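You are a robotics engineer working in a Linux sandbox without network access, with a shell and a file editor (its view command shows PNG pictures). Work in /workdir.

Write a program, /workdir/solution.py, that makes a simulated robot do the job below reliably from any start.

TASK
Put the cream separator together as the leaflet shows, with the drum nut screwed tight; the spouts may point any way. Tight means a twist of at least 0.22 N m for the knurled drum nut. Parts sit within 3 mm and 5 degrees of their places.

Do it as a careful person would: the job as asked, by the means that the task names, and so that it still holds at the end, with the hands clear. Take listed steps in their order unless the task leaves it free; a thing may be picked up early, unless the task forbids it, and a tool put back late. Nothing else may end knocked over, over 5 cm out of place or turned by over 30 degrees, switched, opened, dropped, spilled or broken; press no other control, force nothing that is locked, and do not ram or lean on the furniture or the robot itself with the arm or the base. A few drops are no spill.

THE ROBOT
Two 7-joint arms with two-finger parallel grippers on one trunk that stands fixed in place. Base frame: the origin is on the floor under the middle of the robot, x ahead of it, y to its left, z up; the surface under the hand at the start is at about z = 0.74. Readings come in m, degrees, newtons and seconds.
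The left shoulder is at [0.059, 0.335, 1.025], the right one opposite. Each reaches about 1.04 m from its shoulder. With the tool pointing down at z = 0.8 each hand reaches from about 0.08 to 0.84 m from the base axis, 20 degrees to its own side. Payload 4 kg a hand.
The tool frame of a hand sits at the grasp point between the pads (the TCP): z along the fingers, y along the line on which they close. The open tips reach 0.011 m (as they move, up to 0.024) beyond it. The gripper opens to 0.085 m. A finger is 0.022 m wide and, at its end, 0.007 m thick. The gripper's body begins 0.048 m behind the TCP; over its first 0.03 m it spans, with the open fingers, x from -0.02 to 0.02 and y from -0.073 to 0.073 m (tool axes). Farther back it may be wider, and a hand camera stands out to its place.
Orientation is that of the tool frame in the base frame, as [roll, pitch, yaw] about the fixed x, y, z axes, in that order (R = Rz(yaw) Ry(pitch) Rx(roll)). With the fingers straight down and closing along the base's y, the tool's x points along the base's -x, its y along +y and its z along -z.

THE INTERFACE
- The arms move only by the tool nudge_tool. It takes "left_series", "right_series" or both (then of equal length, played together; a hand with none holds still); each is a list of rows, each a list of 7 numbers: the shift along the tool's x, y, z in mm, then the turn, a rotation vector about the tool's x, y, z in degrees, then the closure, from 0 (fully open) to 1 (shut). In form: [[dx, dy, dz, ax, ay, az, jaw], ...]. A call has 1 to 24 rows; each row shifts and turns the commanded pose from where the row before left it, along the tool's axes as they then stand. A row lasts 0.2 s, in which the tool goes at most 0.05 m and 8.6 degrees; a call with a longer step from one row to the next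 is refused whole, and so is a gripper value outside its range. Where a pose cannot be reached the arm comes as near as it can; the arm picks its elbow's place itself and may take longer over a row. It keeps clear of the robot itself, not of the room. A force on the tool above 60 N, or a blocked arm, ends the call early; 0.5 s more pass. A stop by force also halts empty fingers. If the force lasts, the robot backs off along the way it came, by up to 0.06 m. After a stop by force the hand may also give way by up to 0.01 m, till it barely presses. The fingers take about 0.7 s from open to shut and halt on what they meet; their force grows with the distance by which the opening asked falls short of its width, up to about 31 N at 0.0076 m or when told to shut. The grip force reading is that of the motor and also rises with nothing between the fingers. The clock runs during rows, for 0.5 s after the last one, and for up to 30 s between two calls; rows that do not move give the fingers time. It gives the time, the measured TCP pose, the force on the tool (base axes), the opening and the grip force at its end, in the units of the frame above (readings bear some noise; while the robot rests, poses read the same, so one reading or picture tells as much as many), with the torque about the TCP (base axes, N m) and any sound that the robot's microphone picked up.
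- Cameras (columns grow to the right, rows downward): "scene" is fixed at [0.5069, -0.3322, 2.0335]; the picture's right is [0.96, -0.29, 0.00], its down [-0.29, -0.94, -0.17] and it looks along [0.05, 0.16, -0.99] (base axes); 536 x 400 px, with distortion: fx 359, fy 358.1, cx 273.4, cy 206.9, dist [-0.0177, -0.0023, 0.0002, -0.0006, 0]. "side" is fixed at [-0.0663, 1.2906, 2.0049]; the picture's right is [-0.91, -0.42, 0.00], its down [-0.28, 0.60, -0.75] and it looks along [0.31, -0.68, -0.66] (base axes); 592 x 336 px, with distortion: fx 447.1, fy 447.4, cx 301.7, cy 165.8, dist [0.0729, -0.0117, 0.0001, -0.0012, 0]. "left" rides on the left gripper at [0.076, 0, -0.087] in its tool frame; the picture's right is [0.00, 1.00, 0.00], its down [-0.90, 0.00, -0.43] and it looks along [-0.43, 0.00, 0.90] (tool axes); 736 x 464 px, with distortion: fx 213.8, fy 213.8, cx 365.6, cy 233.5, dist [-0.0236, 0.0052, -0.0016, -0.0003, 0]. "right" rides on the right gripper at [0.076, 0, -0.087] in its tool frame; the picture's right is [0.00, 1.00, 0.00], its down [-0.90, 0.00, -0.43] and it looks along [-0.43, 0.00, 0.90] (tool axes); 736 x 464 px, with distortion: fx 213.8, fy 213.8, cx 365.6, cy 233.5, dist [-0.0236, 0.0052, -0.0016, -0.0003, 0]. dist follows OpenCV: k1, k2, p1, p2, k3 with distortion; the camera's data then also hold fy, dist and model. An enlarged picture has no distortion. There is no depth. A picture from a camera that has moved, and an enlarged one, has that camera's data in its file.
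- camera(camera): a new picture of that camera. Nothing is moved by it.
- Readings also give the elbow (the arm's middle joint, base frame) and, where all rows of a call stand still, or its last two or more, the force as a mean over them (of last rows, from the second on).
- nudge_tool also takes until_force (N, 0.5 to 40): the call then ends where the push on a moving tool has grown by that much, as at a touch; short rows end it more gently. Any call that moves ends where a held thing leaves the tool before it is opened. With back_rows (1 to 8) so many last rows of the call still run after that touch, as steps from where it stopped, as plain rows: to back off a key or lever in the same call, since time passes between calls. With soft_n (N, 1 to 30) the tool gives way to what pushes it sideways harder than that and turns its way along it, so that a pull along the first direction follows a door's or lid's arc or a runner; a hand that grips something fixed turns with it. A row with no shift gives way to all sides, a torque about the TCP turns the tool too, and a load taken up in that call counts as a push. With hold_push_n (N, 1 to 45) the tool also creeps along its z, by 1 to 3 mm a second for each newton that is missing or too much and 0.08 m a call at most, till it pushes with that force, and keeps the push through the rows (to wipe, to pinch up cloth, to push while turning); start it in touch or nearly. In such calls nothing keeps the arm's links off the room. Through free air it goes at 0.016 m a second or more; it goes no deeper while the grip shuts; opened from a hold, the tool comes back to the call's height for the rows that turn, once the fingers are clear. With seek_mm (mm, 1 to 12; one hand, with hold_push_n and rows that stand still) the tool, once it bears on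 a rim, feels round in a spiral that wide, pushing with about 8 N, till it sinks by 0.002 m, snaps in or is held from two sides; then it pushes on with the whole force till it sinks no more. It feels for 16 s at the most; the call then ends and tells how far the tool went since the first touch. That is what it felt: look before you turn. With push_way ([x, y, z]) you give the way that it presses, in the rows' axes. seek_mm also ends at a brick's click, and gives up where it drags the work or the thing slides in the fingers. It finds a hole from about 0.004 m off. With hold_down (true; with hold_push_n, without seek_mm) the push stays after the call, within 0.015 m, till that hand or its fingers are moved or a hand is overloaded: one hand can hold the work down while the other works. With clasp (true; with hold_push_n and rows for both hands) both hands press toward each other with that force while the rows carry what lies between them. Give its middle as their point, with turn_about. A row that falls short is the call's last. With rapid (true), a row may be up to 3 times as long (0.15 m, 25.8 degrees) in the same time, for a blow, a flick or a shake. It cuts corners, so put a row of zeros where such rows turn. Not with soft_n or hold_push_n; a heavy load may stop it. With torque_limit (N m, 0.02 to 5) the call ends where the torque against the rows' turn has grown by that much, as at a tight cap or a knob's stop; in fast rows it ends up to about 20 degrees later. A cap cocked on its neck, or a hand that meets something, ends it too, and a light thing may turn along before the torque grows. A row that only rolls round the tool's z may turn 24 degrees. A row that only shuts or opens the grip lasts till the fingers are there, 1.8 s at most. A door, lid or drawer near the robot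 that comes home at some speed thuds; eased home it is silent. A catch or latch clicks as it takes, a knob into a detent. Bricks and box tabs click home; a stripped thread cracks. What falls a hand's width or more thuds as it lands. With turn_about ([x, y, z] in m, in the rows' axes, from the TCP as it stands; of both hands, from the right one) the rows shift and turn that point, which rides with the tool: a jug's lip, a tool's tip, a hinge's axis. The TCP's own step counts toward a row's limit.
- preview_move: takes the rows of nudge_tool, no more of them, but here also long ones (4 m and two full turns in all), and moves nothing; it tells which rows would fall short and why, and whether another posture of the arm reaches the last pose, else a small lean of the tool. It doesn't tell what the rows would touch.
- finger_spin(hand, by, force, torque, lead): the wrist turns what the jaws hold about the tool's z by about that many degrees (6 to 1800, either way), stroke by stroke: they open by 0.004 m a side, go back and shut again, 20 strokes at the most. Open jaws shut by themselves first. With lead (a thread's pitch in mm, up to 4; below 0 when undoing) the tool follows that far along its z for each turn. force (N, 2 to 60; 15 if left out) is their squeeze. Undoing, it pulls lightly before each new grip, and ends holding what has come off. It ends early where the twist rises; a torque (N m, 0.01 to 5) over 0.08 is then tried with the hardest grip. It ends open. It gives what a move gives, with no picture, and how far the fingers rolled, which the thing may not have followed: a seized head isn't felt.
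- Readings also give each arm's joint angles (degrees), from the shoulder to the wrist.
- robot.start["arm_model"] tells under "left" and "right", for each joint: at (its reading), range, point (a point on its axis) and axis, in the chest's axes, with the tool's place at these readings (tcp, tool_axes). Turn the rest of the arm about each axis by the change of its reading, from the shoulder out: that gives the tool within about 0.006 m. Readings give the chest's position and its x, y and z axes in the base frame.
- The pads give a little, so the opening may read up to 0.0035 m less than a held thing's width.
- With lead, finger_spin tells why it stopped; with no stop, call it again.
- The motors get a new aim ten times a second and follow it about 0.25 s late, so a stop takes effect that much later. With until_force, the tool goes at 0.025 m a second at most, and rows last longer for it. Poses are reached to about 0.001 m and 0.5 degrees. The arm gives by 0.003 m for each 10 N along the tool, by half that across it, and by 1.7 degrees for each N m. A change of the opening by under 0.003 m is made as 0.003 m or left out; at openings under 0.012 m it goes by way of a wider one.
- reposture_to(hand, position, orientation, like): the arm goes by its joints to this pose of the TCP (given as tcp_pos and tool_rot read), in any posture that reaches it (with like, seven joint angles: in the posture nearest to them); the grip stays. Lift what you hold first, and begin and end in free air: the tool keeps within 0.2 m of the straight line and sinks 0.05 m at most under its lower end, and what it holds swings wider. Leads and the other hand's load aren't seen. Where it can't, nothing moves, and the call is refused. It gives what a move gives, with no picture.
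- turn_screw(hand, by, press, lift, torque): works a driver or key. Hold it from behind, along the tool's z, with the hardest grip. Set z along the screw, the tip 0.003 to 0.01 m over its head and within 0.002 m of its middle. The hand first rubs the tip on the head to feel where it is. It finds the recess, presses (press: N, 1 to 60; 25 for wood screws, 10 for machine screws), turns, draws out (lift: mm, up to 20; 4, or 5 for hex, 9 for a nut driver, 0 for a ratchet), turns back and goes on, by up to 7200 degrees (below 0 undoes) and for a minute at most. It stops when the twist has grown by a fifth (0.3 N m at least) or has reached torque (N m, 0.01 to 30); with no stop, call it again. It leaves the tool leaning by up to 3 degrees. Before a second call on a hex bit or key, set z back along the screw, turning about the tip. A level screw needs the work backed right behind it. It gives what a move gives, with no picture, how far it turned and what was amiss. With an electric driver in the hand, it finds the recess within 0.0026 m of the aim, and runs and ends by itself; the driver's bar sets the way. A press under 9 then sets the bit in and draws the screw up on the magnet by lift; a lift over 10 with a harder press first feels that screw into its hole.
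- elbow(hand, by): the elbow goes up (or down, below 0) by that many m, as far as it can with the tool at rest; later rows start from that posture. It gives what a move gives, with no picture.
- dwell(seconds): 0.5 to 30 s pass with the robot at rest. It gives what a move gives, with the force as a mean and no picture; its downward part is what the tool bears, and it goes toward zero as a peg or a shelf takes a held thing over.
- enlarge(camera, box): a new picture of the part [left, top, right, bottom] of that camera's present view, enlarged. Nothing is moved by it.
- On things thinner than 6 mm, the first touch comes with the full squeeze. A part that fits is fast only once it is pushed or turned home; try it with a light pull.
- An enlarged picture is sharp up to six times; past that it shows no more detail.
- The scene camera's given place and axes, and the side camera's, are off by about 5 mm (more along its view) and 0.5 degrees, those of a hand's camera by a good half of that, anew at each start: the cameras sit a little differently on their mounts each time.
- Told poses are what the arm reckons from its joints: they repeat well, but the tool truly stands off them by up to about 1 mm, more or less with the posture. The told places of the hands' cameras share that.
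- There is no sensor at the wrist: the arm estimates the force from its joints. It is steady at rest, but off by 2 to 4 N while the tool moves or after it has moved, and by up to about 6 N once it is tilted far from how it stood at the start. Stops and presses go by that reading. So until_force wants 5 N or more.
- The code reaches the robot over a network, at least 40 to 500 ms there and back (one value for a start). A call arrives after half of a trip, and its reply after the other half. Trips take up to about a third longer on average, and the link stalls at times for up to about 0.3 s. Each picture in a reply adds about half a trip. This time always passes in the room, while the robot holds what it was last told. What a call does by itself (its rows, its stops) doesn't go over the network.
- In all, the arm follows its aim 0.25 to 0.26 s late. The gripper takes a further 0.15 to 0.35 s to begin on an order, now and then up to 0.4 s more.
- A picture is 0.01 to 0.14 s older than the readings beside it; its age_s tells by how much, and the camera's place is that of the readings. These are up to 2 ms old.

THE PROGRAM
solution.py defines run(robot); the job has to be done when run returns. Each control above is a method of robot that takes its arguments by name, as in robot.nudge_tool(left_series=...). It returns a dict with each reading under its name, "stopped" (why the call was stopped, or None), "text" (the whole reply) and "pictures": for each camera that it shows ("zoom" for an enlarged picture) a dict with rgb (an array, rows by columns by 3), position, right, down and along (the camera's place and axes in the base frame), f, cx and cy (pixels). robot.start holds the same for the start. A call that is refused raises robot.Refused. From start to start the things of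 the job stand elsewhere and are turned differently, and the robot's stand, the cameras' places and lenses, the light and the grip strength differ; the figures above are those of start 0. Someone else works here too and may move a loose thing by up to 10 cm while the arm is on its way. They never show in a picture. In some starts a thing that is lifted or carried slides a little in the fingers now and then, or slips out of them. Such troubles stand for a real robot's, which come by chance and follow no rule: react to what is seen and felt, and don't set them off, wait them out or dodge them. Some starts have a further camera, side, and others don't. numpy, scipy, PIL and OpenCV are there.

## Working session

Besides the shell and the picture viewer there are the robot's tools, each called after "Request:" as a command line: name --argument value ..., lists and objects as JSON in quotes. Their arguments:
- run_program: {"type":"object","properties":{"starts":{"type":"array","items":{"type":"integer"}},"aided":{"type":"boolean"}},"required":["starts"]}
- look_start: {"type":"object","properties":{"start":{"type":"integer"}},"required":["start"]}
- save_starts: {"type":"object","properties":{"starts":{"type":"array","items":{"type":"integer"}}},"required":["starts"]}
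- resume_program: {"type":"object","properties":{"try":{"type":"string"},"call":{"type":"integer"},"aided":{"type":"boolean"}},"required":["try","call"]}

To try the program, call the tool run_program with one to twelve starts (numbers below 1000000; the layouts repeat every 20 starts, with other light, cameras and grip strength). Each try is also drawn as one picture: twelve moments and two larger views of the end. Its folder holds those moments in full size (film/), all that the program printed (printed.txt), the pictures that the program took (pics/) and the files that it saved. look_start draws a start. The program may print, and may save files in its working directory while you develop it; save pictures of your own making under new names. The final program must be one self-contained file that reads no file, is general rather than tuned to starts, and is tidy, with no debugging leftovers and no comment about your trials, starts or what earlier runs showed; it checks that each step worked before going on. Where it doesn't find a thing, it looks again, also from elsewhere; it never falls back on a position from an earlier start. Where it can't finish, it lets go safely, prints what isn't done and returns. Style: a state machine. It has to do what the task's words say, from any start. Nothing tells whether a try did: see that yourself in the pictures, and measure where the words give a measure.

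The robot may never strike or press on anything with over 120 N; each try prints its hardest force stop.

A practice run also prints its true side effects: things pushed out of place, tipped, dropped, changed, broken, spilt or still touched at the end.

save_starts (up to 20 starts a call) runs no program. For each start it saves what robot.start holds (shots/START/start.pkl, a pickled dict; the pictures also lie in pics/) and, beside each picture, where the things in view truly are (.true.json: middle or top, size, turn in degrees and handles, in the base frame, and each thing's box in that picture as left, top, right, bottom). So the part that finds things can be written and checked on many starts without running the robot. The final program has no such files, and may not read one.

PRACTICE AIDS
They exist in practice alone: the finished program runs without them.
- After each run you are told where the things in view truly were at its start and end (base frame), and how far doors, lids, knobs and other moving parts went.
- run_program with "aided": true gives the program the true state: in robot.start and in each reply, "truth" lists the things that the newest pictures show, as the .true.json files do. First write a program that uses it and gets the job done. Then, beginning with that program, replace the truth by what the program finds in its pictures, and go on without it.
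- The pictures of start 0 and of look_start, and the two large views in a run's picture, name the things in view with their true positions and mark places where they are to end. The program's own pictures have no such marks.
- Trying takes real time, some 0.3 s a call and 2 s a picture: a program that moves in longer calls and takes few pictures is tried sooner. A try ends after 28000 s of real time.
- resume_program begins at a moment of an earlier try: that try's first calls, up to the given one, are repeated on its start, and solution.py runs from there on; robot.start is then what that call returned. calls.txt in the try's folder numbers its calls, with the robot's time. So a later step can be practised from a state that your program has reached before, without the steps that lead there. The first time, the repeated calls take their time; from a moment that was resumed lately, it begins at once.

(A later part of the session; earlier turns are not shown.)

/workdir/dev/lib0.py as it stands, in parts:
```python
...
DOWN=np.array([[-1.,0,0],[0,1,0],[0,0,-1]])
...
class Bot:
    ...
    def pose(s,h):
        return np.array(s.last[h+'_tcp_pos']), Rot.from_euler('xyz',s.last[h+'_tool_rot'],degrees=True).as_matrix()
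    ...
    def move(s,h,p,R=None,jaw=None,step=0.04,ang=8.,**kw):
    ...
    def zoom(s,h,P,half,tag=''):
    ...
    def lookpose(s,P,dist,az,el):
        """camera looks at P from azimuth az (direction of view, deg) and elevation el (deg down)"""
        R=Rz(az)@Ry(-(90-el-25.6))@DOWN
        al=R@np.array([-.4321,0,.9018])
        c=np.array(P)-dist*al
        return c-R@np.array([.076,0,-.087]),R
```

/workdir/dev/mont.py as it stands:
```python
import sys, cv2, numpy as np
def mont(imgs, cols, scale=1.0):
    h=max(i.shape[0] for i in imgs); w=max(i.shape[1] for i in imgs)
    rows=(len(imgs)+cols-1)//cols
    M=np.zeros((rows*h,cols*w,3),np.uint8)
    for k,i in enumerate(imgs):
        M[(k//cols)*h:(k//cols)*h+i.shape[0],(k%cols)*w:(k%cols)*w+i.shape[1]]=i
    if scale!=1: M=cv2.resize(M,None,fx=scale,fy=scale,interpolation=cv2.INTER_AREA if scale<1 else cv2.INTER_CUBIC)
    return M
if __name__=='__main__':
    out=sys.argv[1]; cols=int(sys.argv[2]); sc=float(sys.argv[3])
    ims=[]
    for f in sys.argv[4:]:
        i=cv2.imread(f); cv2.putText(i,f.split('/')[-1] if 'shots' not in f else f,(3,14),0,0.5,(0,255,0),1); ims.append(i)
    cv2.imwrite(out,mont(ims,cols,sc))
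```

Request:
run_program --starts '[10]' --aided true

```text
start 10: the program ran to its end; ended at 62 s after 50 calls; force stops 0; side effects: none; picture: runs/003_start10/film.png
truly, at the start (base frame, m): separator motor base middle [0.629, -0.207, 0.796], turned -95.0 degrees; drum base middle [0.445, -0.035, 0.787], turned -167.0 degrees; brass distributor middle [0.451, -0.217, 0.768], turned -155.0 degrees; cone disc middle [0.457, 0.245, 0.771], turned -79.0 degrees; cone disc middle [0.474, 0.158, 0.771], turned -79.0 degrees; cone disc middle [0.49, 0.072, 0.771], turned -79.0 degrees; cone disc middle [0.544, 0.261, 0.771], turned -79.0 degrees; cone disc middle [0.56, 0.174, 0.771], turned -79.0 degrees; cone disc middle [0.576, 0.088, 0.771], turned -79.0 degrees; cone disc middle [0.63, 0.277, 0.771], turned -79.0 degrees; cone disc middle [0.647, 0.191, 0.771], turned -79.0 degrees; blue parting cone middle [0.663, 0.104, 0.776], turned -79.0 degrees; drum hood middle [0.696, -0.409, 0.774], turned -69.0 degrees; white skim spout middle [0.462, -0.42, 0.756], turned 0.0 degrees; yellow cream spout middle [0.891, -0.319, 0.756], turned 157.0 degrees; float chamber middle [0.663, -0.639, 0.774], turned 65.0 degrees
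truly, at the end (base frame, m): separator motor base middle [0.629, -0.207, 0.796], turned -95.0 degrees; drum base middle [0.445, -0.035, 0.787], turned -167.0 degrees; brass distributor middle [0.451, -0.217, 0.768], turned -155.0 degrees; cone disc middle [0.457, 0.245, 0.771], turned -79.0 degrees; cone disc middle [0.474, 0.158, 0.771], turned -79.0 degrees; cone disc middle [0.49, 0.072, 0.771], turned -79.0 degrees; cone disc middle [0.544, 0.261, 0.771], turned -79.0 degrees; cone disc middle [0.56, 0.174, 0.771], turned -79.0 degrees; cone disc middle [0.576, 0.088, 0.771], turned -79.0 degrees; cone disc middle [0.63, 0.277, 0.771], turned -79.0 degrees; cone disc middle [0.647, 0.191, 0.771], turned -79.0 degrees; blue parting cone middle [0.663, 0.104, 0.776], turned -79.0 degrees; drum hood middle [0.696, -0.409, 0.774], turned -69.0 degrees; white skim spout middle [0.462, -0.42, 0.756], turned 0.0 degrees; yellow cream spout middle [0.891, -0.319, 0.756], turned 157.0 degrees; float chamber middle [0.663, -0.639, 0.774], turned 65.0 degrees
rass distributor', 'cone disc', 'cone disc', 'cone disc', 'cone disc', 'cone disc', 'cone disc', 'cone disc', 'cone disc', 'blue parting cone', 'drum hood', 'white skim spout', 'yellow cream spout', 'float chamber']
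hood 90 [ 0.72694055 -0.409       0.9336958 ] [ 0.6443 -0.3649  0.9974] None [-8.4, 61.7, -36.4, 20.0, 31.1, 117.8, 176.0]
['separator motor base', 'drum base', 'brass distributor', 'cone disc', 'cone disc', 'cone disc', 'cone disc', 'cone disc', 'cone disc', 'cone disc', 'cone disc', 'blue parting cone', 'drum hood', 'white skim spout', 'yellow cream spout', 'float chamber']
hood 50 [ 0.61769414 -0.409       0.91645623] [ 0.6184 -0.4091  0.9154] None [-40.3, 43.4, -54.2, 89.0, 43.6, 53.9, 155.4]
['separator motor base', 'drum base', 'brass distributor', 'cone disc', 'cone disc', 'cone disc', 'cone disc', 'cone disc', 'cone disc', 'cone disc', 'cone disc', 'blue parting cone', 'drum hood', 'white skim spout', 'yellow cream spout', 'float chamber']
white 90 [ 0.49294055 -0.42        0.9146958 ] [ 0.4925 -0.4196  0.9139] None [-32.0, 53.2, -49.9, 70.9, 32.4, 97.6, 163.5]
['separator motor base', 'drum base', 'brass distributor', 'cone disc', 'cone disc', 'cone disc', 'cone disc', 'cone disc', 'cone disc', 'cone disc', 'cone disc', 'blue parting cone', 'drum hood', 'white skim spout', 'yellow cream spout', 'float chamber']
white 50 [ 0.38369414 -0.42        0.89745623] [ 0.3839 -0.4191  0.8974] None [-78.8, 29.7, -79.1, 130.2, 48.6, 38.4, 147.3]
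['separator motor base', 'drum base', 'brass distributor', 'cone disc', 'cone disc', 'cone disc', 'cone disc', 'cone disc', 'cone disc', 'cone disc', 'cone disc', 'blue parting cone', 'drum hood', 'white skim spout', 'yellow cream spout', 'float chamber']
chamber 90 [ 0.69394055 -0.639       0.9336958 ] [ 0.5824 -0.56    0.9976] None [-40.4, 65.2, -87.3, 42.5, 70.1, 117.1, 175.3]
['separator motor base', 'drum base', 'brass distributor', 'cone disc', 'cone disc', 'cone disc', 'cone disc', 'cone disc', 'cone disc', 'cone disc', 'cone disc', 'blue parting cone', 'drum hood', 'white skim spout', 'yellow cream spout', 'float chamber']
chamber 50 [ 0.58469414 -0.639       0.91645623] [ 0.5843 -0.6397  0.9168] None [-67.3, 70.7, -93.1, 76.4, 74.7, 83.0, 169.1]
['separator motor base', 'drum base', 'brass distributor', 'cone disc', 'cone disc', 'cone disc', 'cone disc', 'cone disc', 'cone disc', 'cone disc', 'cone disc', 'blue parting cone', 'drum hood', 'white skim spout', 'yellow cream spout', 'float chamber']
```

```bash
cd /workdir; d=$(ls -d runs/* | tail -1); ls $d $d/pics; cat $d/printed.txt; cat $d/calls.txt | head -20
```

```text
runs/003_start10:
calls.txt
film
film.png
log.pkl
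pics
printed.txt
solution.py

runs/003_start10/pics:
000_left.json
000_left.png
000_right.json
000_right.png
000_scene.json
000_scene.png
000_side.json
000_side.png
006_zoom.json
006_zoom.png
011_zoom.json
011_zoom.png
015_zoom.json
015_zoom.png
020_zoom.json
020_zoom.png
025_zoom.json
025_zoom.png
030_zoom.json
030_zoom.png
035_zoom.json
035_zoom.png
039_zoom.json
039_zoom.png
044_zoom.json
044_zoom.png
049_zoom.json
049_zoom.png
054_zoom.json
054_zoom.png
059_zoom.json
059_zoom.png
t: 1.5
left_tcp_pos: [0.4362, 0.1447, 1.1216]
left_tool_rot: [180.0, 0.0, -180.0]
left_wrist_force: [0.8, -0.2, 0.3]
left_torque: [0.04, 0.11, -0.09]
left_grip_width: 0.0851
left_grasp_force: 0.1
left_joint angles: [6.8, 16.5, -27.4, 75.0, 7.5, 90.2, 146.8]
left_elbow: [0.177, 0.3218, 1.4289]
right_tcp_pos: [0.5004, -0.2008, 1.0499]
right_tool_rot: [-179.9, -0.2, 179.9]
right_wrist_force: [-1.0, -0.8, -0.9]
right_torque: [0.08, -0.04, 0.01]
right_grip_width: 0.0851
right_grasp_force: 0.0
right_joint angles: [-22.0, 38.0, -72.9, 78.1, 36.0, 89.4, 132.7]
right_elbow: [0.2919, -0.4341, 1.36]
right joints allow a turn about the tool's z of: [340.0, -60.0]
chest position: [0.0, -0.0001, 1.0248]
chest axes: [[1.0, 0.0001, 0.0], [-0.0001, 1.0, 0.0], [0.0, 0.0, 1.0]]
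dict_keys(['stopped', 'text', 't', 'left_tcp_pos', 'left_tool_rot', 'left_wrist_force', 'left_torque', 'left_grip_width', 'left_grasp_force', 'left_joint angles', 'left_elbow', 'right_tcp_pos', 'right_tool_rot', 'right_wrist_force', 'right_torque', 'right_grip_width', 'right_grasp_force', 'right_joint angles', 'right_elbow', "right joints allow a turn about the tool's z of", 'chest position', 'chest axes', 'truth', 'pictures']) []
['separator motor base', 'drum base', 'brass distributor', 'cone disc', 'cone disc', 'cone disc', 'cone disc', 'cone disc', 'cone disc', 'cone disc', 'cone disc', 'blue parting cone', 'drum hood', 'white skim spout', 'yellow cream spout', 'float chamber']
t: 3.5
left_tcp_pos: [0.4499, 0.3499, 1.1001]
left_tool_rot: [-179.9, 0.0, -180.0]
left_wrist_force: [0.2, 0.8, -0.3]
left_torque: [-0.06, 0.04, -0.07]
left_grip_width: 0.0851
left_grasp_force: 0.0
left_joint angles: [-30.0, 13.4, -34.8, 83.7, 7.5, 85.2, 175.4]
left_elbow: [0.1381, 0.383, 1.435]
right_tcp_pos: [0.4996, -0.2006, 1.0502]
right_tool_rot: [180.0, 0.0, 180.0]
right_wrist_force: [-0.5, -0.8, -0.7]
right_torque: [0.12, 0.05, -0.01]
right_grip_width: 0.0851
right_grasp_force: 0.1
right_joint angles: [-22.4, 37.8, -73.1, 78.4, 35.9, 89.0, 132.7]
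right_elbow: [0.29, -0.4349, 1.3611]
left joints allow a turn about the tool's z of: [0.0, -360.0]
chest position: [0.0, -0.0001, 1.0248]
chest axes: [[1.0, 0.0, 0.0], [0.0, 1.0, 0.0], [0.0, 0.0, 1.0]]
motor 90 [ 0.65994055 -0.207       0.9886958 ] [ 0.6132 -0.2056  1.0143] None [5.8, 58.0, -27.3, 23.8, 17.5, 117.4, 161.5]
['separator motor base', 'drum base', 'brass distributor', 'cone disc', 'cone disc', 'cone disc', 'cone disc', 'cone disc', 'cone disc', 'cone disc', 'cone disc', 'blue parting cone', 'drum hood', 'white skim spout', 'yellow cream spout', 'float chamber']
motor 50 [ 0.55069414 -0.207       0.97145623] [ 0.55   -0.207   0.9713] None [-2.9, 23.8, -27.0, 95.7, 20.0, 50.8, 147.9]
['separator motor base', 'drum base', 'brass distributor', 'cone disc', 'cone disc', 'cone disc', 'cone disc', 'cone disc', 'cone disc', 'cone disc', 'cone disc', 'blue parting cone', 'drum hood', 'white skim spout', 'yellow cream spout', 'float chamber']
dbase 90 [ 0.47594055 -0.035       0.9386958 ] [ 0.4758 -0.0346  0.9391] None [16.2, 53.1, -30.5, 54.1, 7.5, 97.8, 139.5]
['separator motor base', 'drum base', 'brass distributor', 'cone disc', 'cone disc', 'cone disc', 'cone disc', 'cone disc', 'cone disc', 'cone disc', 'cone disc', 'blue parting cone', 'drum hood', 'white skim spout', 'yellow cream spout', 'float chamber']
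dbase 50 [ 0.36669414 -0.035       0.92145623] [ 0.3658 -0.0345  0.9211] None [31.5, 21.2, -26.7, 110.5, 29.8, 46.5, 104.0]
['separator motor base', 'drum base', 'brass distributor', 'cone disc', 'cone disc', 'cone disc', 'cone disc', 'cone disc', 'cone disc', 'cone disc', 'cone disc', 'blue parting cone', 'drum hood', 'white skim spout', 'yellow cream spout', 'float chamber']
dist 90 [ 0.48194055 -0.217       0.9236958 ] [ 0.4827 -0.2175  0.9226] None [-4.9, 47.0, -32.9, 71.7, 13.5, 91.5, 153.3]
['separator motor base', 'drum base', 'brass distributor', 'cone disc', 'cone disc', 'cone disc', 'cone disc', 'cone disc', 'cone disc', 'cone disc', 'cone disc', 'blue parting cone', 'drum hood', 'white skim spout', 'yellow cream spout', 'float chamber']
dist 50 [ 0.37269414 -0.217       0.90645623] [ 0.3721 -0.2166  0.9062] None [-12.1, 11.2, -42.4, 130.0, 27.5, 32.2, 129.0]
['separator motor base', 'drum base', 'brass distributor', 'cone disc', 'cone disc', 'cone disc', 'cone disc', 'cone disc', 'cone disc', 'cone disc', 'cone disc', 'blue parting cone', 'drum hood', 'white skim spout', 'yellow cream spout', 'float chamber']
hood 90 [ 0.72694055 -0.409       0.9336958 ] [ 0.6443 -0.3649  0.9974] None [-8.4, 61.7, -36.4, 20.0, 31.1, 117.8, 176.0]
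['separator motor base', 'drum base', 'brass distributor', 'cone disc', 'cone disc', 'cone disc', 'cone disc', 'cone disc', 'cone disc', 'cone disc', 'cone disc', 'blue parting cone', 'drum hood', 'white skim spout', 'yellow cream spout', 'float chamber']
hood 50 [ 0.61769414 -0.409       0.91645623] [ 0.6184 -0.4091  0.9154] None [-40.3, 43.4, -54.2, 89.0, 43.6, 53.9, 155.4]
['separator motor base', 'drum base', 'brass distributor', 'cone disc', 'cone disc', 'cone disc', 'cone disc', 'cone disc', 'cone disc', 'cone disc', 'cone disc', 'blue parting cone', 'drum hood', 'white skim spout', 'yellow cream spout', 'float chamber']
white 90 [ 0.49294055 -0.42        0.9146958 ] [ 0.4925 -0.4196  0.9139] None [-32.0, 53.2, -49.9, 70.9, 32.4, 97.6, 163.5]
['separator motor base', 'drum base', 'brass distributor', 'cone disc', 'cone disc', 'cone disc', 'cone disc', 'cone disc', 'cone disc', 'cone disc', 'cone disc', 'blue parting cone', 'drum hood', 'white skim spout', 'yellow cream spout', 'float chamber']
white 50 [ 0.38369414 -0.42        0.89745623] [ 0.3839 -0.4191  0.8974] None [-78.8, 29.7, -79.1, 130.2, 48.6, 38.4, 147.3]
['separator motor base', 'drum base', 'brass distributor', 'cone disc', 'cone disc', 'cone disc', 'cone disc', 'cone disc', 'cone disc', 'cone disc', 'cone disc', 'blue parting cone', 'drum hood', 'white skim spout', 'yellow cream spout', 'float chamber']
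chamber 90 [ 0.69394055 -0.639       0.9336958 ] [ 0.5824 -0.56    0.9976] None [-40.4, 65.2, -87.3, 42.5, 70.1, 117.1, 175.3]
['separator motor base', 'drum base', 'brass distributor', 'cone disc', 'cone disc', 'cone disc', 'cone disc', 'cone disc', 'cone disc', 'cone disc', 'cone disc', 'blue parting cone', 'drum hood', 'white skim spout', 'yellow cream spout', 'float chamber']
chamber 50 [ 0.58469414 -0.639       0.91645623] [ 0.5843 -0.6397  0.9168] None [-67.3, 70.7, -93.1, 76.4, 74.7, 83.0, 169.1]
['separator motor base', 'drum base', 'brass distributor', 'cone disc', 'cone disc', 'cone disc', 'cone disc', 'cone disc', 'cone disc', 'cone disc', 'cone disc', 'blue parting cone', 'drum hood', 'white skim spout', 'yellow cream spout', 'float chamber']
1 1.5 s nudge_tool
2 3.5 s nudge_tool
3 5.8 s nudge_tool
4 7.1 s nudge_tool
5 7.4 s enlarge
6 8.7 s nudge_tool
7 10.7 s nudge_tool
8 11.7 s nudge_tool
9 11.9 s enlarge
10 13.0 s nudge_tool
11 15.0 s nudge_tool
12 16.1 s nudge_tool
13 16.4 s enlarge
14 17.8 s nudge_tool
15 19.6 s nudge_tool
16 20.7 s nudge_tool
17 21.0 s enlarge
18 22.3 s nudge_tool
19 24.2 s nudge_tool
20 25.4 s nudge_tool
```

```bash
cd /workdir; python3 dev/mont.py dev/m1.png 3 0.9 runs/003_start10/pics/*_zoom.png
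```

```text
(no output)
```

View /workdir/dev/m1.png

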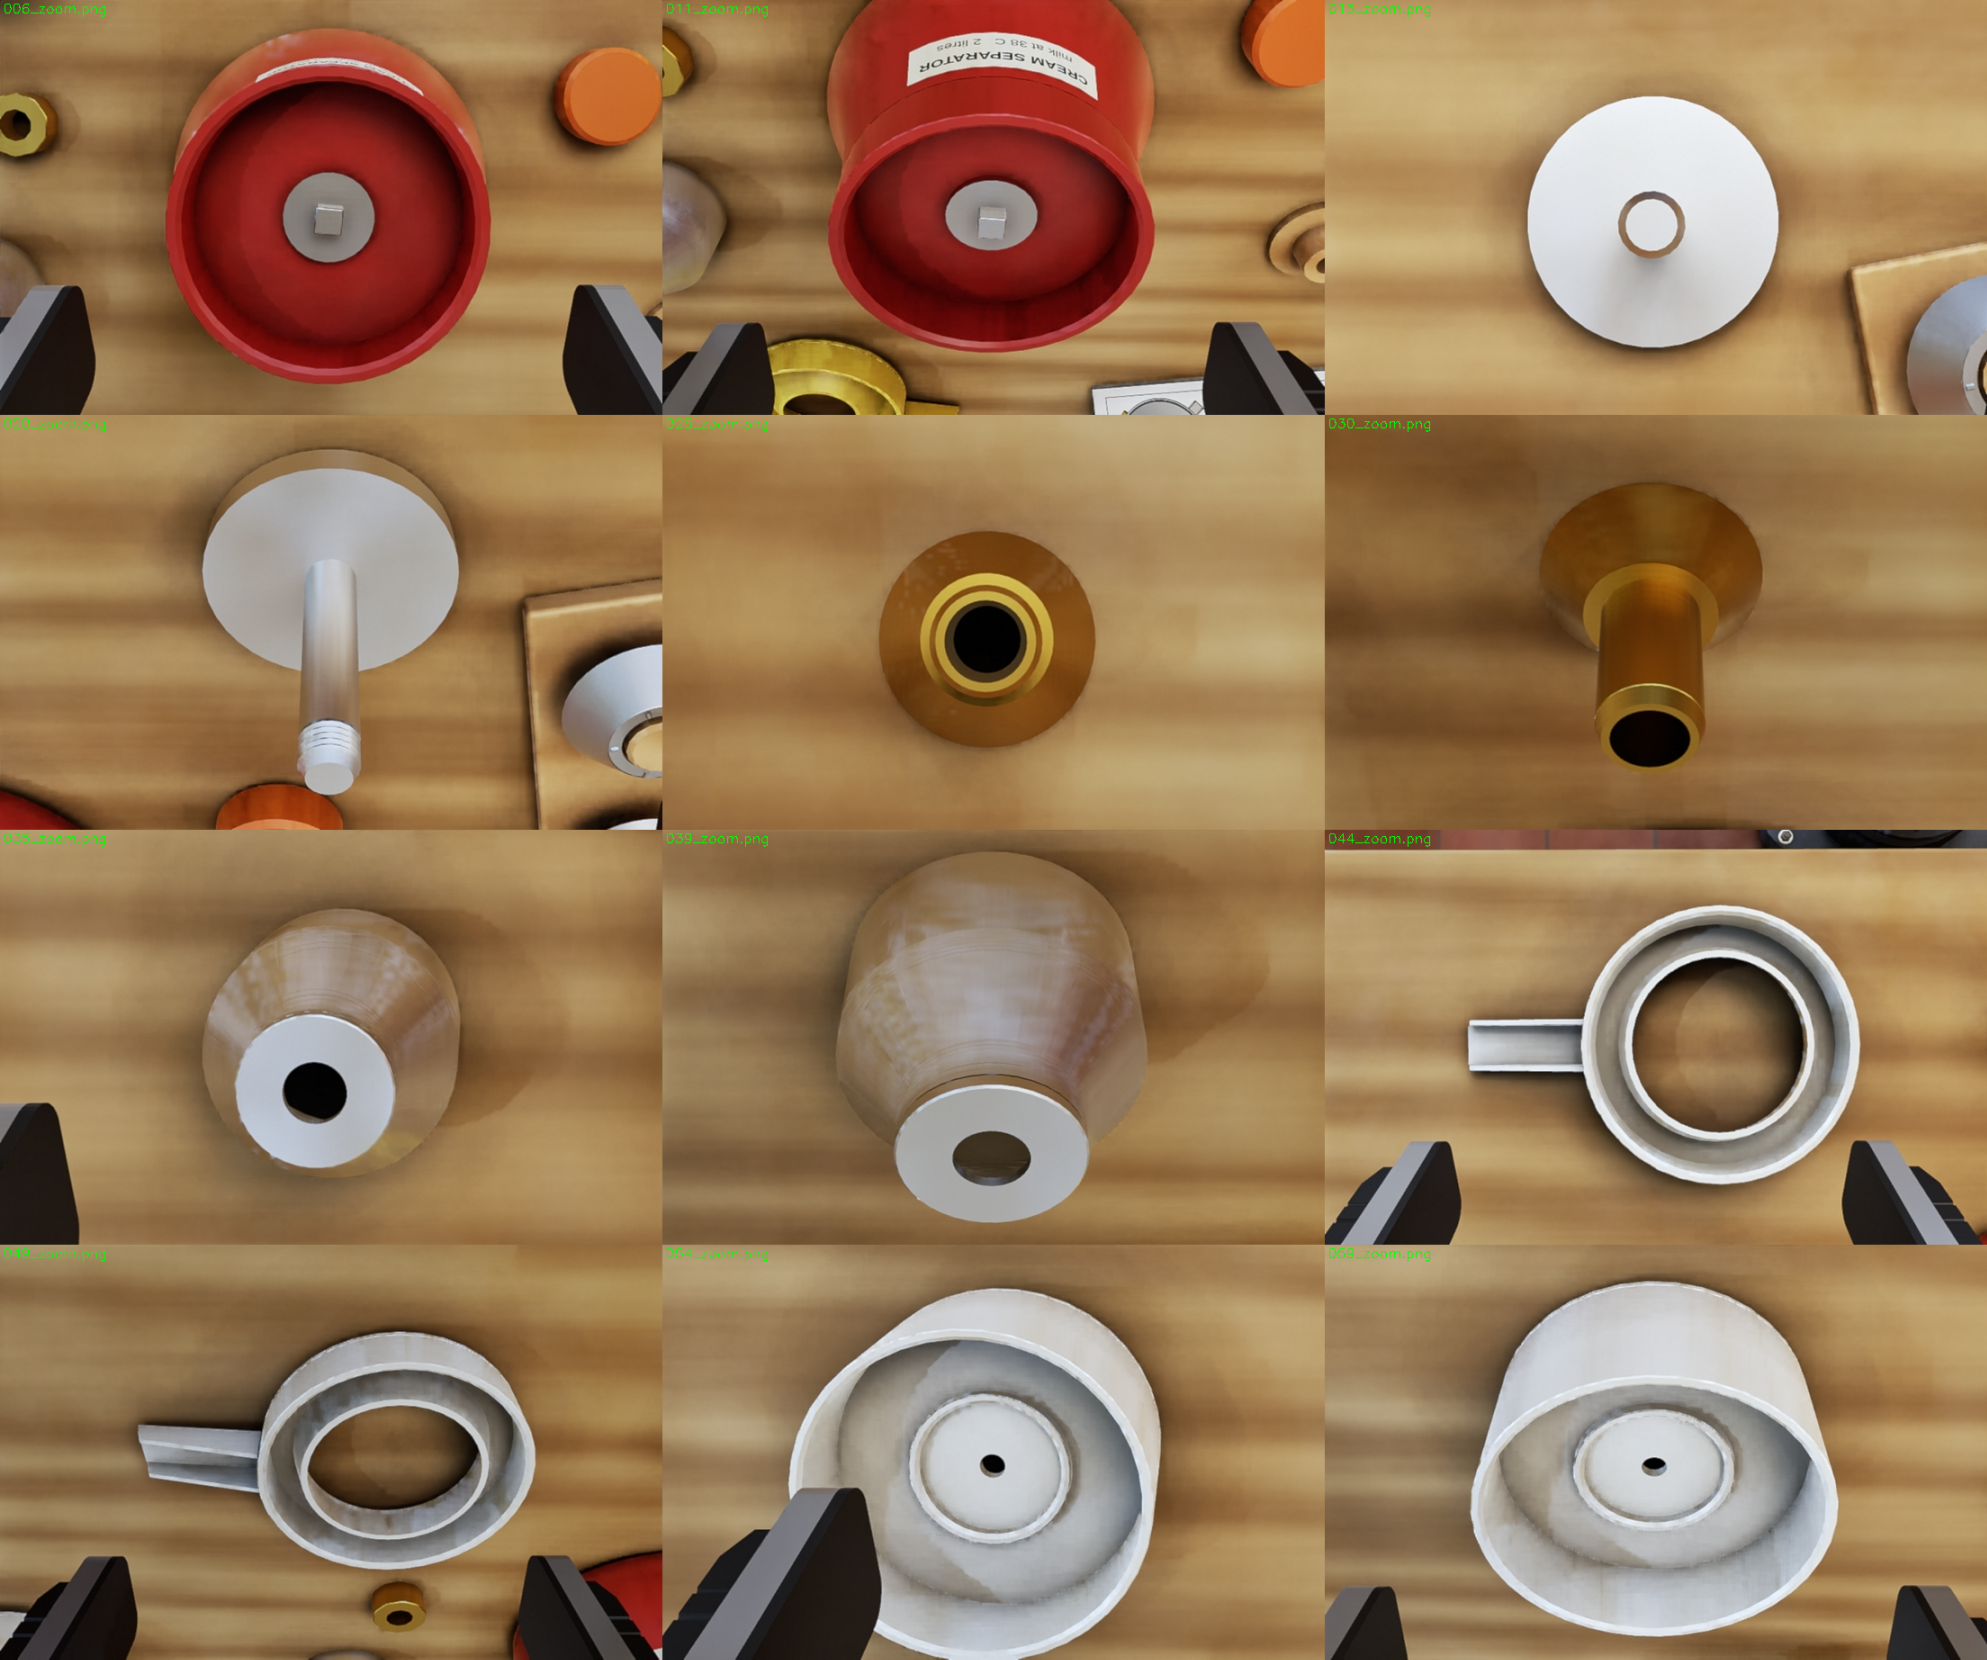

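```bash
cd /workdir; cat > dev/cam.py <<'E'
import numpy as np, cv2, json, pickle
def load(path):
    d=json.load(open(path.replace('.png','.json'))); d={k:(np.array(v) if isinstance(v,list) else v) for k,v in d.items()}
    d['rgb']=cv2.imread(path)[:,:,::-1].copy(); return d
def axes(p): return np.array([p['right'],p['down'],p['along']])
def proj(p,P):
    q=(np.atleast_2d(P)-p['position'])@axes(p).T
    x,y=q[:,0]/q[:,2],q[:,1]/q[:,2]
    if 'dist' in p:
        k1,k2,p1,p2,k3=p['dist']; r2=x*x+y*y; g=1+k1*r2+k2*r2*r2+k3*r2**3
        x,y=x*g+2*p1*x*y+p2*(r2+2*x*x), y*g+p1*(r2+2*y*y)+2*p2*x*y
    return np.c_[p['cx']+p['f']*x,p['cy']+p.get('fy',p['f'])*y]
def ray(p,uv):
    uv=np.atleast_2d(np.array(uv,float))
    K=np.array([[p['f'],0,p['cx']],[0,p.get('fy',p['f']),p['cy']],[0,0,1]])
    n=cv2.undistortPoints(uv[:,None],K,np.array(p.get('dist',np.zeros(5)),float))[:,0]
    return np.c_[n,np.ones(len(n))]@axes(p)
def back(p,uv,z):
    d=ray(p,uv); return p['position']+d*((z-p['position'][2])/d[:,2])[:,None]
def ortho(p,z,x0,x1,y0,y1,res):
    xs=np.arange(x1,x0,-res); ys=np.arange(y1,y0,-res)
    X,Y=np.meshgrid(xs,ys,indexing='ij')
    P=np.c_[X.ravel(),Y.ravel(),np.full(X.size,z)]
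    uv=proj(p,P).reshape(*X.shape,2).astype(np.float32)
    return cv2.remap(p['rgb'],uv[...,0],uv[...,1],cv2.INTER_CUBIC)
E
python3 -c "
import sys; sys.path.insert(0,'dev')
from cam import *
p=load('shots/10/pics/000_scene.png')
print(back(p,[[420,95]],0.82), back(p,[[186,168],[200,165],[216,218]],0.755))
p=load('runs/003_start10/pics/049_zoom.png'); print(back(p,[[400/0.9,(1617-1245)/0.9]],0.752))
"
```

```text
[[ 0.93419071 -0.58089067  0.82      ]] [[ 0.71171559  0.0298831   0.755     ]
 [ 0.7225351  -0.0070097   0.755     ]
 [ 0.58010488 -0.06303531  0.755     ]]
[[ 0.60522243 -0.37501577  0.752     ]]
```

```bash
cd /workdir; cat dev/lib0.py > solution.py; cat >> solution.py <<'E'
def run(robot):
    b=Bot(robot)
    f=open('out.txt','w')
    def view(h,tag,P,half,dist,az,el):
        p,R=b.lookpose(P,dist,az,el)
        p0,R0=b.pose(h)
        b.move(h,[p0[0],p0[1],max(p0[2],1.0)])
        b.move(h,[p[0],p[1],max(p[2],1.0)],R)
        r=b.move(h,p,R)
        print(tag,el,p,b.pose(h)[0],r['stopped'], r[h+'_joint angles'],file=f)
        r=b.zoom(h,P,half,tag)
    b.move('right',[0.45,-0.45,1.1],DOWN)
    view('left','disc',[0.49,0.072,0.77],0.035,0.2,0,80)
    view('left','disc',[0.49,0.072,0.77],0.035,0.22,0,40)
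    view('left','blue',[0.663,0.104,0.775],0.035,0.22,0,70)
    view('left','blue',[0.663,0.104,0.775],0.035,0.25,-20,40)
    view('left','tap',[0.712,0.03,0.755],0.075,0.25,-20,65)
    view('left','tap',[0.712,0.03,0.755],0.075,0.3,-60,40)
    view('left','holder',[0.7225,-0.007,0.755],0.04,0.25,-40,55)
    view('left','float',[0.58,-0.063,0.755],0.035,0.22,-40,45)
    b.move('left',[0.45,0.3,1.1],DOWN)
    view('right','nut',[0.605,-0.375,0.75],0.025,0.22,0,70)
    view('right','nut',[0.605,-0.375,0.75],0.025,0.25,20,45)
    view('right','yellow',[0.891,-0.319,0.756],0.08,0.3,0,50)
    view('right','bowl',[0.934,-0.58,0.8],0.12,0.35,-15,48)
    view('right','bowl',[0.934,-0.58,0.8],0.12,0.45,-15,25)
    b.move('right',[0.5,-0.3,1.1],DOWN)
    pickle.dump(b.log,open('log.pkl','wb'))
E
```

```text
(no output)
```

Request:
run_program --starts '[10]'

```text
start 10: the program ran to its end; ended at 76 s after 55 calls; force stops 0; side effects: none; picture: runs/004_start10/film.png
truly, at the start (base frame, m): separator motor base middle [0.629, -0.207, 0.796], turned -95.0 degrees; drum base middle [0.445, -0.035, 0.787], turned -167.0 degrees; brass distributor middle [0.451, -0.217, 0.768], turned -155.0 degrees; cone disc middle [0.457, 0.245, 0.771], turned -79.0 degrees; cone disc middle [0.474, 0.158, 0.771], turned -79.0 degrees; cone disc middle [0.49, 0.072, 0.771], turned -79.0 degrees; cone disc middle [0.544, 0.261, 0.771], turned -79.0 degrees; cone disc middle [0.56, 0.174, 0.771], turned -79.0 degrees; cone disc middle [0.576, 0.088, 0.771], turned -79.0 degrees; cone disc middle [0.63, 0.277, 0.771], turned -79.0 degrees; cone disc middle [0.647, 0.191, 0.771], turned -79.0 degrees; blue parting cone middle [0.663, 0.104, 0.776], turned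 -79.0 degrees; drum hood middle [0.696, -0.409, 0.774], turned -69.0 degrees; white skim spout middle [0.462, -0.42, 0.756], turned 0.0 degrees; yellow cream spout middle [0.891, -0.319, 0.756], turned 157.0 degrees; float chamber middle [0.663, -0.639, 0.774], turned 65.0 degrees
truly, at the end (base frame, m): separator motor base middle [0.629, -0.207, 0.796], turned -95.0 degrees; drum base middle [0.445, -0.035, 0.787], turned -167.0 degrees; brass distributor middle [0.451, -0.217, 0.768], turned -155.0 degrees; cone disc middle [0.457, 0.245, 0.771], turned -79.0 degrees; cone disc middle [0.474, 0.158, 0.771], turned -79.0 degrees; cone disc middle [0.49, 0.072, 0.771], turned -79.0 degrees; cone disc middle [0.544, 0.261, 0.771], turned -79.0 degrees; cone disc middle [0.56, 0.174, 0.771], turned -79.0 degrees; cone disc middle [0.576, 0.088, 0.771], turned -79.0 degrees; cone disc middle [0.63, 0.277, 0.771], turned -79.0 degrees; cone disc middle [0.647, 0.191, 0.771], turned -79.0 degrees; blue parting cone middle [0.663, 0.104, 0.776], turned -79.0 degrees; drum hood middle [0.696, -0.409, 0.774], turned -69.0 degrees; white skim spout middle [0.462, -0.42, 0.756], turned 0.0 degrees; yellow cream spout middle [0.891, -0.319, 0.756], turned 157.0 degrees; float chamber middle [0.663, -0.639, 0.774], turned 65.0 degrees
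```

```bash
cd /workdir; d=$(ls -d runs/* | tail -1); cat $d/out.txt;  python3 dev/mont.py dev/m1.png 3 0.9 $d/pics/*_zoom.png
```

```text
disc 80 [0.5050702 0.072     0.862723 ] [0.5056 0.0725 0.8616] None [13.3, 50.5, -25.6, 70.0, 11.3, 76.2, 143.5]
disc 40 [0.42662237 0.072      0.86357192] [0.4257 0.072  0.863 ] None [37.0, 25.8, -13.2, 120.9, 56.4, 28.6, 82.4]
blue 70 [0.65489932 0.104      0.88772448] [0.655  0.1036 0.8887] None [11.6, 60.0, -27.5, 41.8, 21.2, 86.8, 150.6]
blue 40 [0.58184913 0.1335365  0.88785448] [0.5813 0.1335 0.8878] None [0.5, 33.1, -29.6, 104.4, 40.2, 26.5, 144.4]
tap 65 [0.68327038 0.04045673 0.89377777] [0.6843 0.0416 0.8949] None [18.7, 66.0, -31.2, 27.1, 28.3, 91.0, 167.3]
tap 40 [0.64966942 0.13795972 0.89999209] [0.6538 0.1262 0.9803] None [-12.8, 82.6, -124.5, 70.9, 95.0, 103.9, 175.2]
holder 55 [0.68097468 0.02784388 0.8863604 ] [0.6812 0.0268 0.8864] None [4.7, 81.8, -105.9, 51.2, 96.5, 97.9, 164.4]
float 45 [ 0.53788201 -0.02765881  0.85373958] [ 0.5385 -0.0285  0.8529] None [-0.4, 83.3, -101.0, 92.4, 98.5, 88.6, 128.3]
nut 70 [ 0.59689932 -0.375       0.86272448] [ 0.596  -0.3753  0.8636] None [-33.0, 61.7, -66.6, 73.6, 52.6, 83.2, 149.9]
nut 45 [ 0.53340067 -0.40106002  0.86995172] [ 0.5329 -0.4     0.87  ] None [-60.6, 54.0, -77.2, 111.4, 66.9, 49.6, 155.2]
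yellow 50 [ 0.79341034 -0.319       0.92043651] [ 0.7929 -0.3188  0.9209] None [-15.4, 65.7, -63.9, 42.1, 60.1, 78.6, 158.1]
bowl 48 [ 0.8019331  -0.54461278  0.99808599] [ 0.8006 -0.5447  0.9977] None [-18.1, 70.2, -105.1, 6.9, 103.9, 94.8, 175.9]
bowl 25 [ 0.65012902 -0.503937    0.97117453] [ 0.6507 -0.504   0.972 ] None [-54.8, 83.5, -116.4, 102.8, 112.7, 95.3, 121.9]
```

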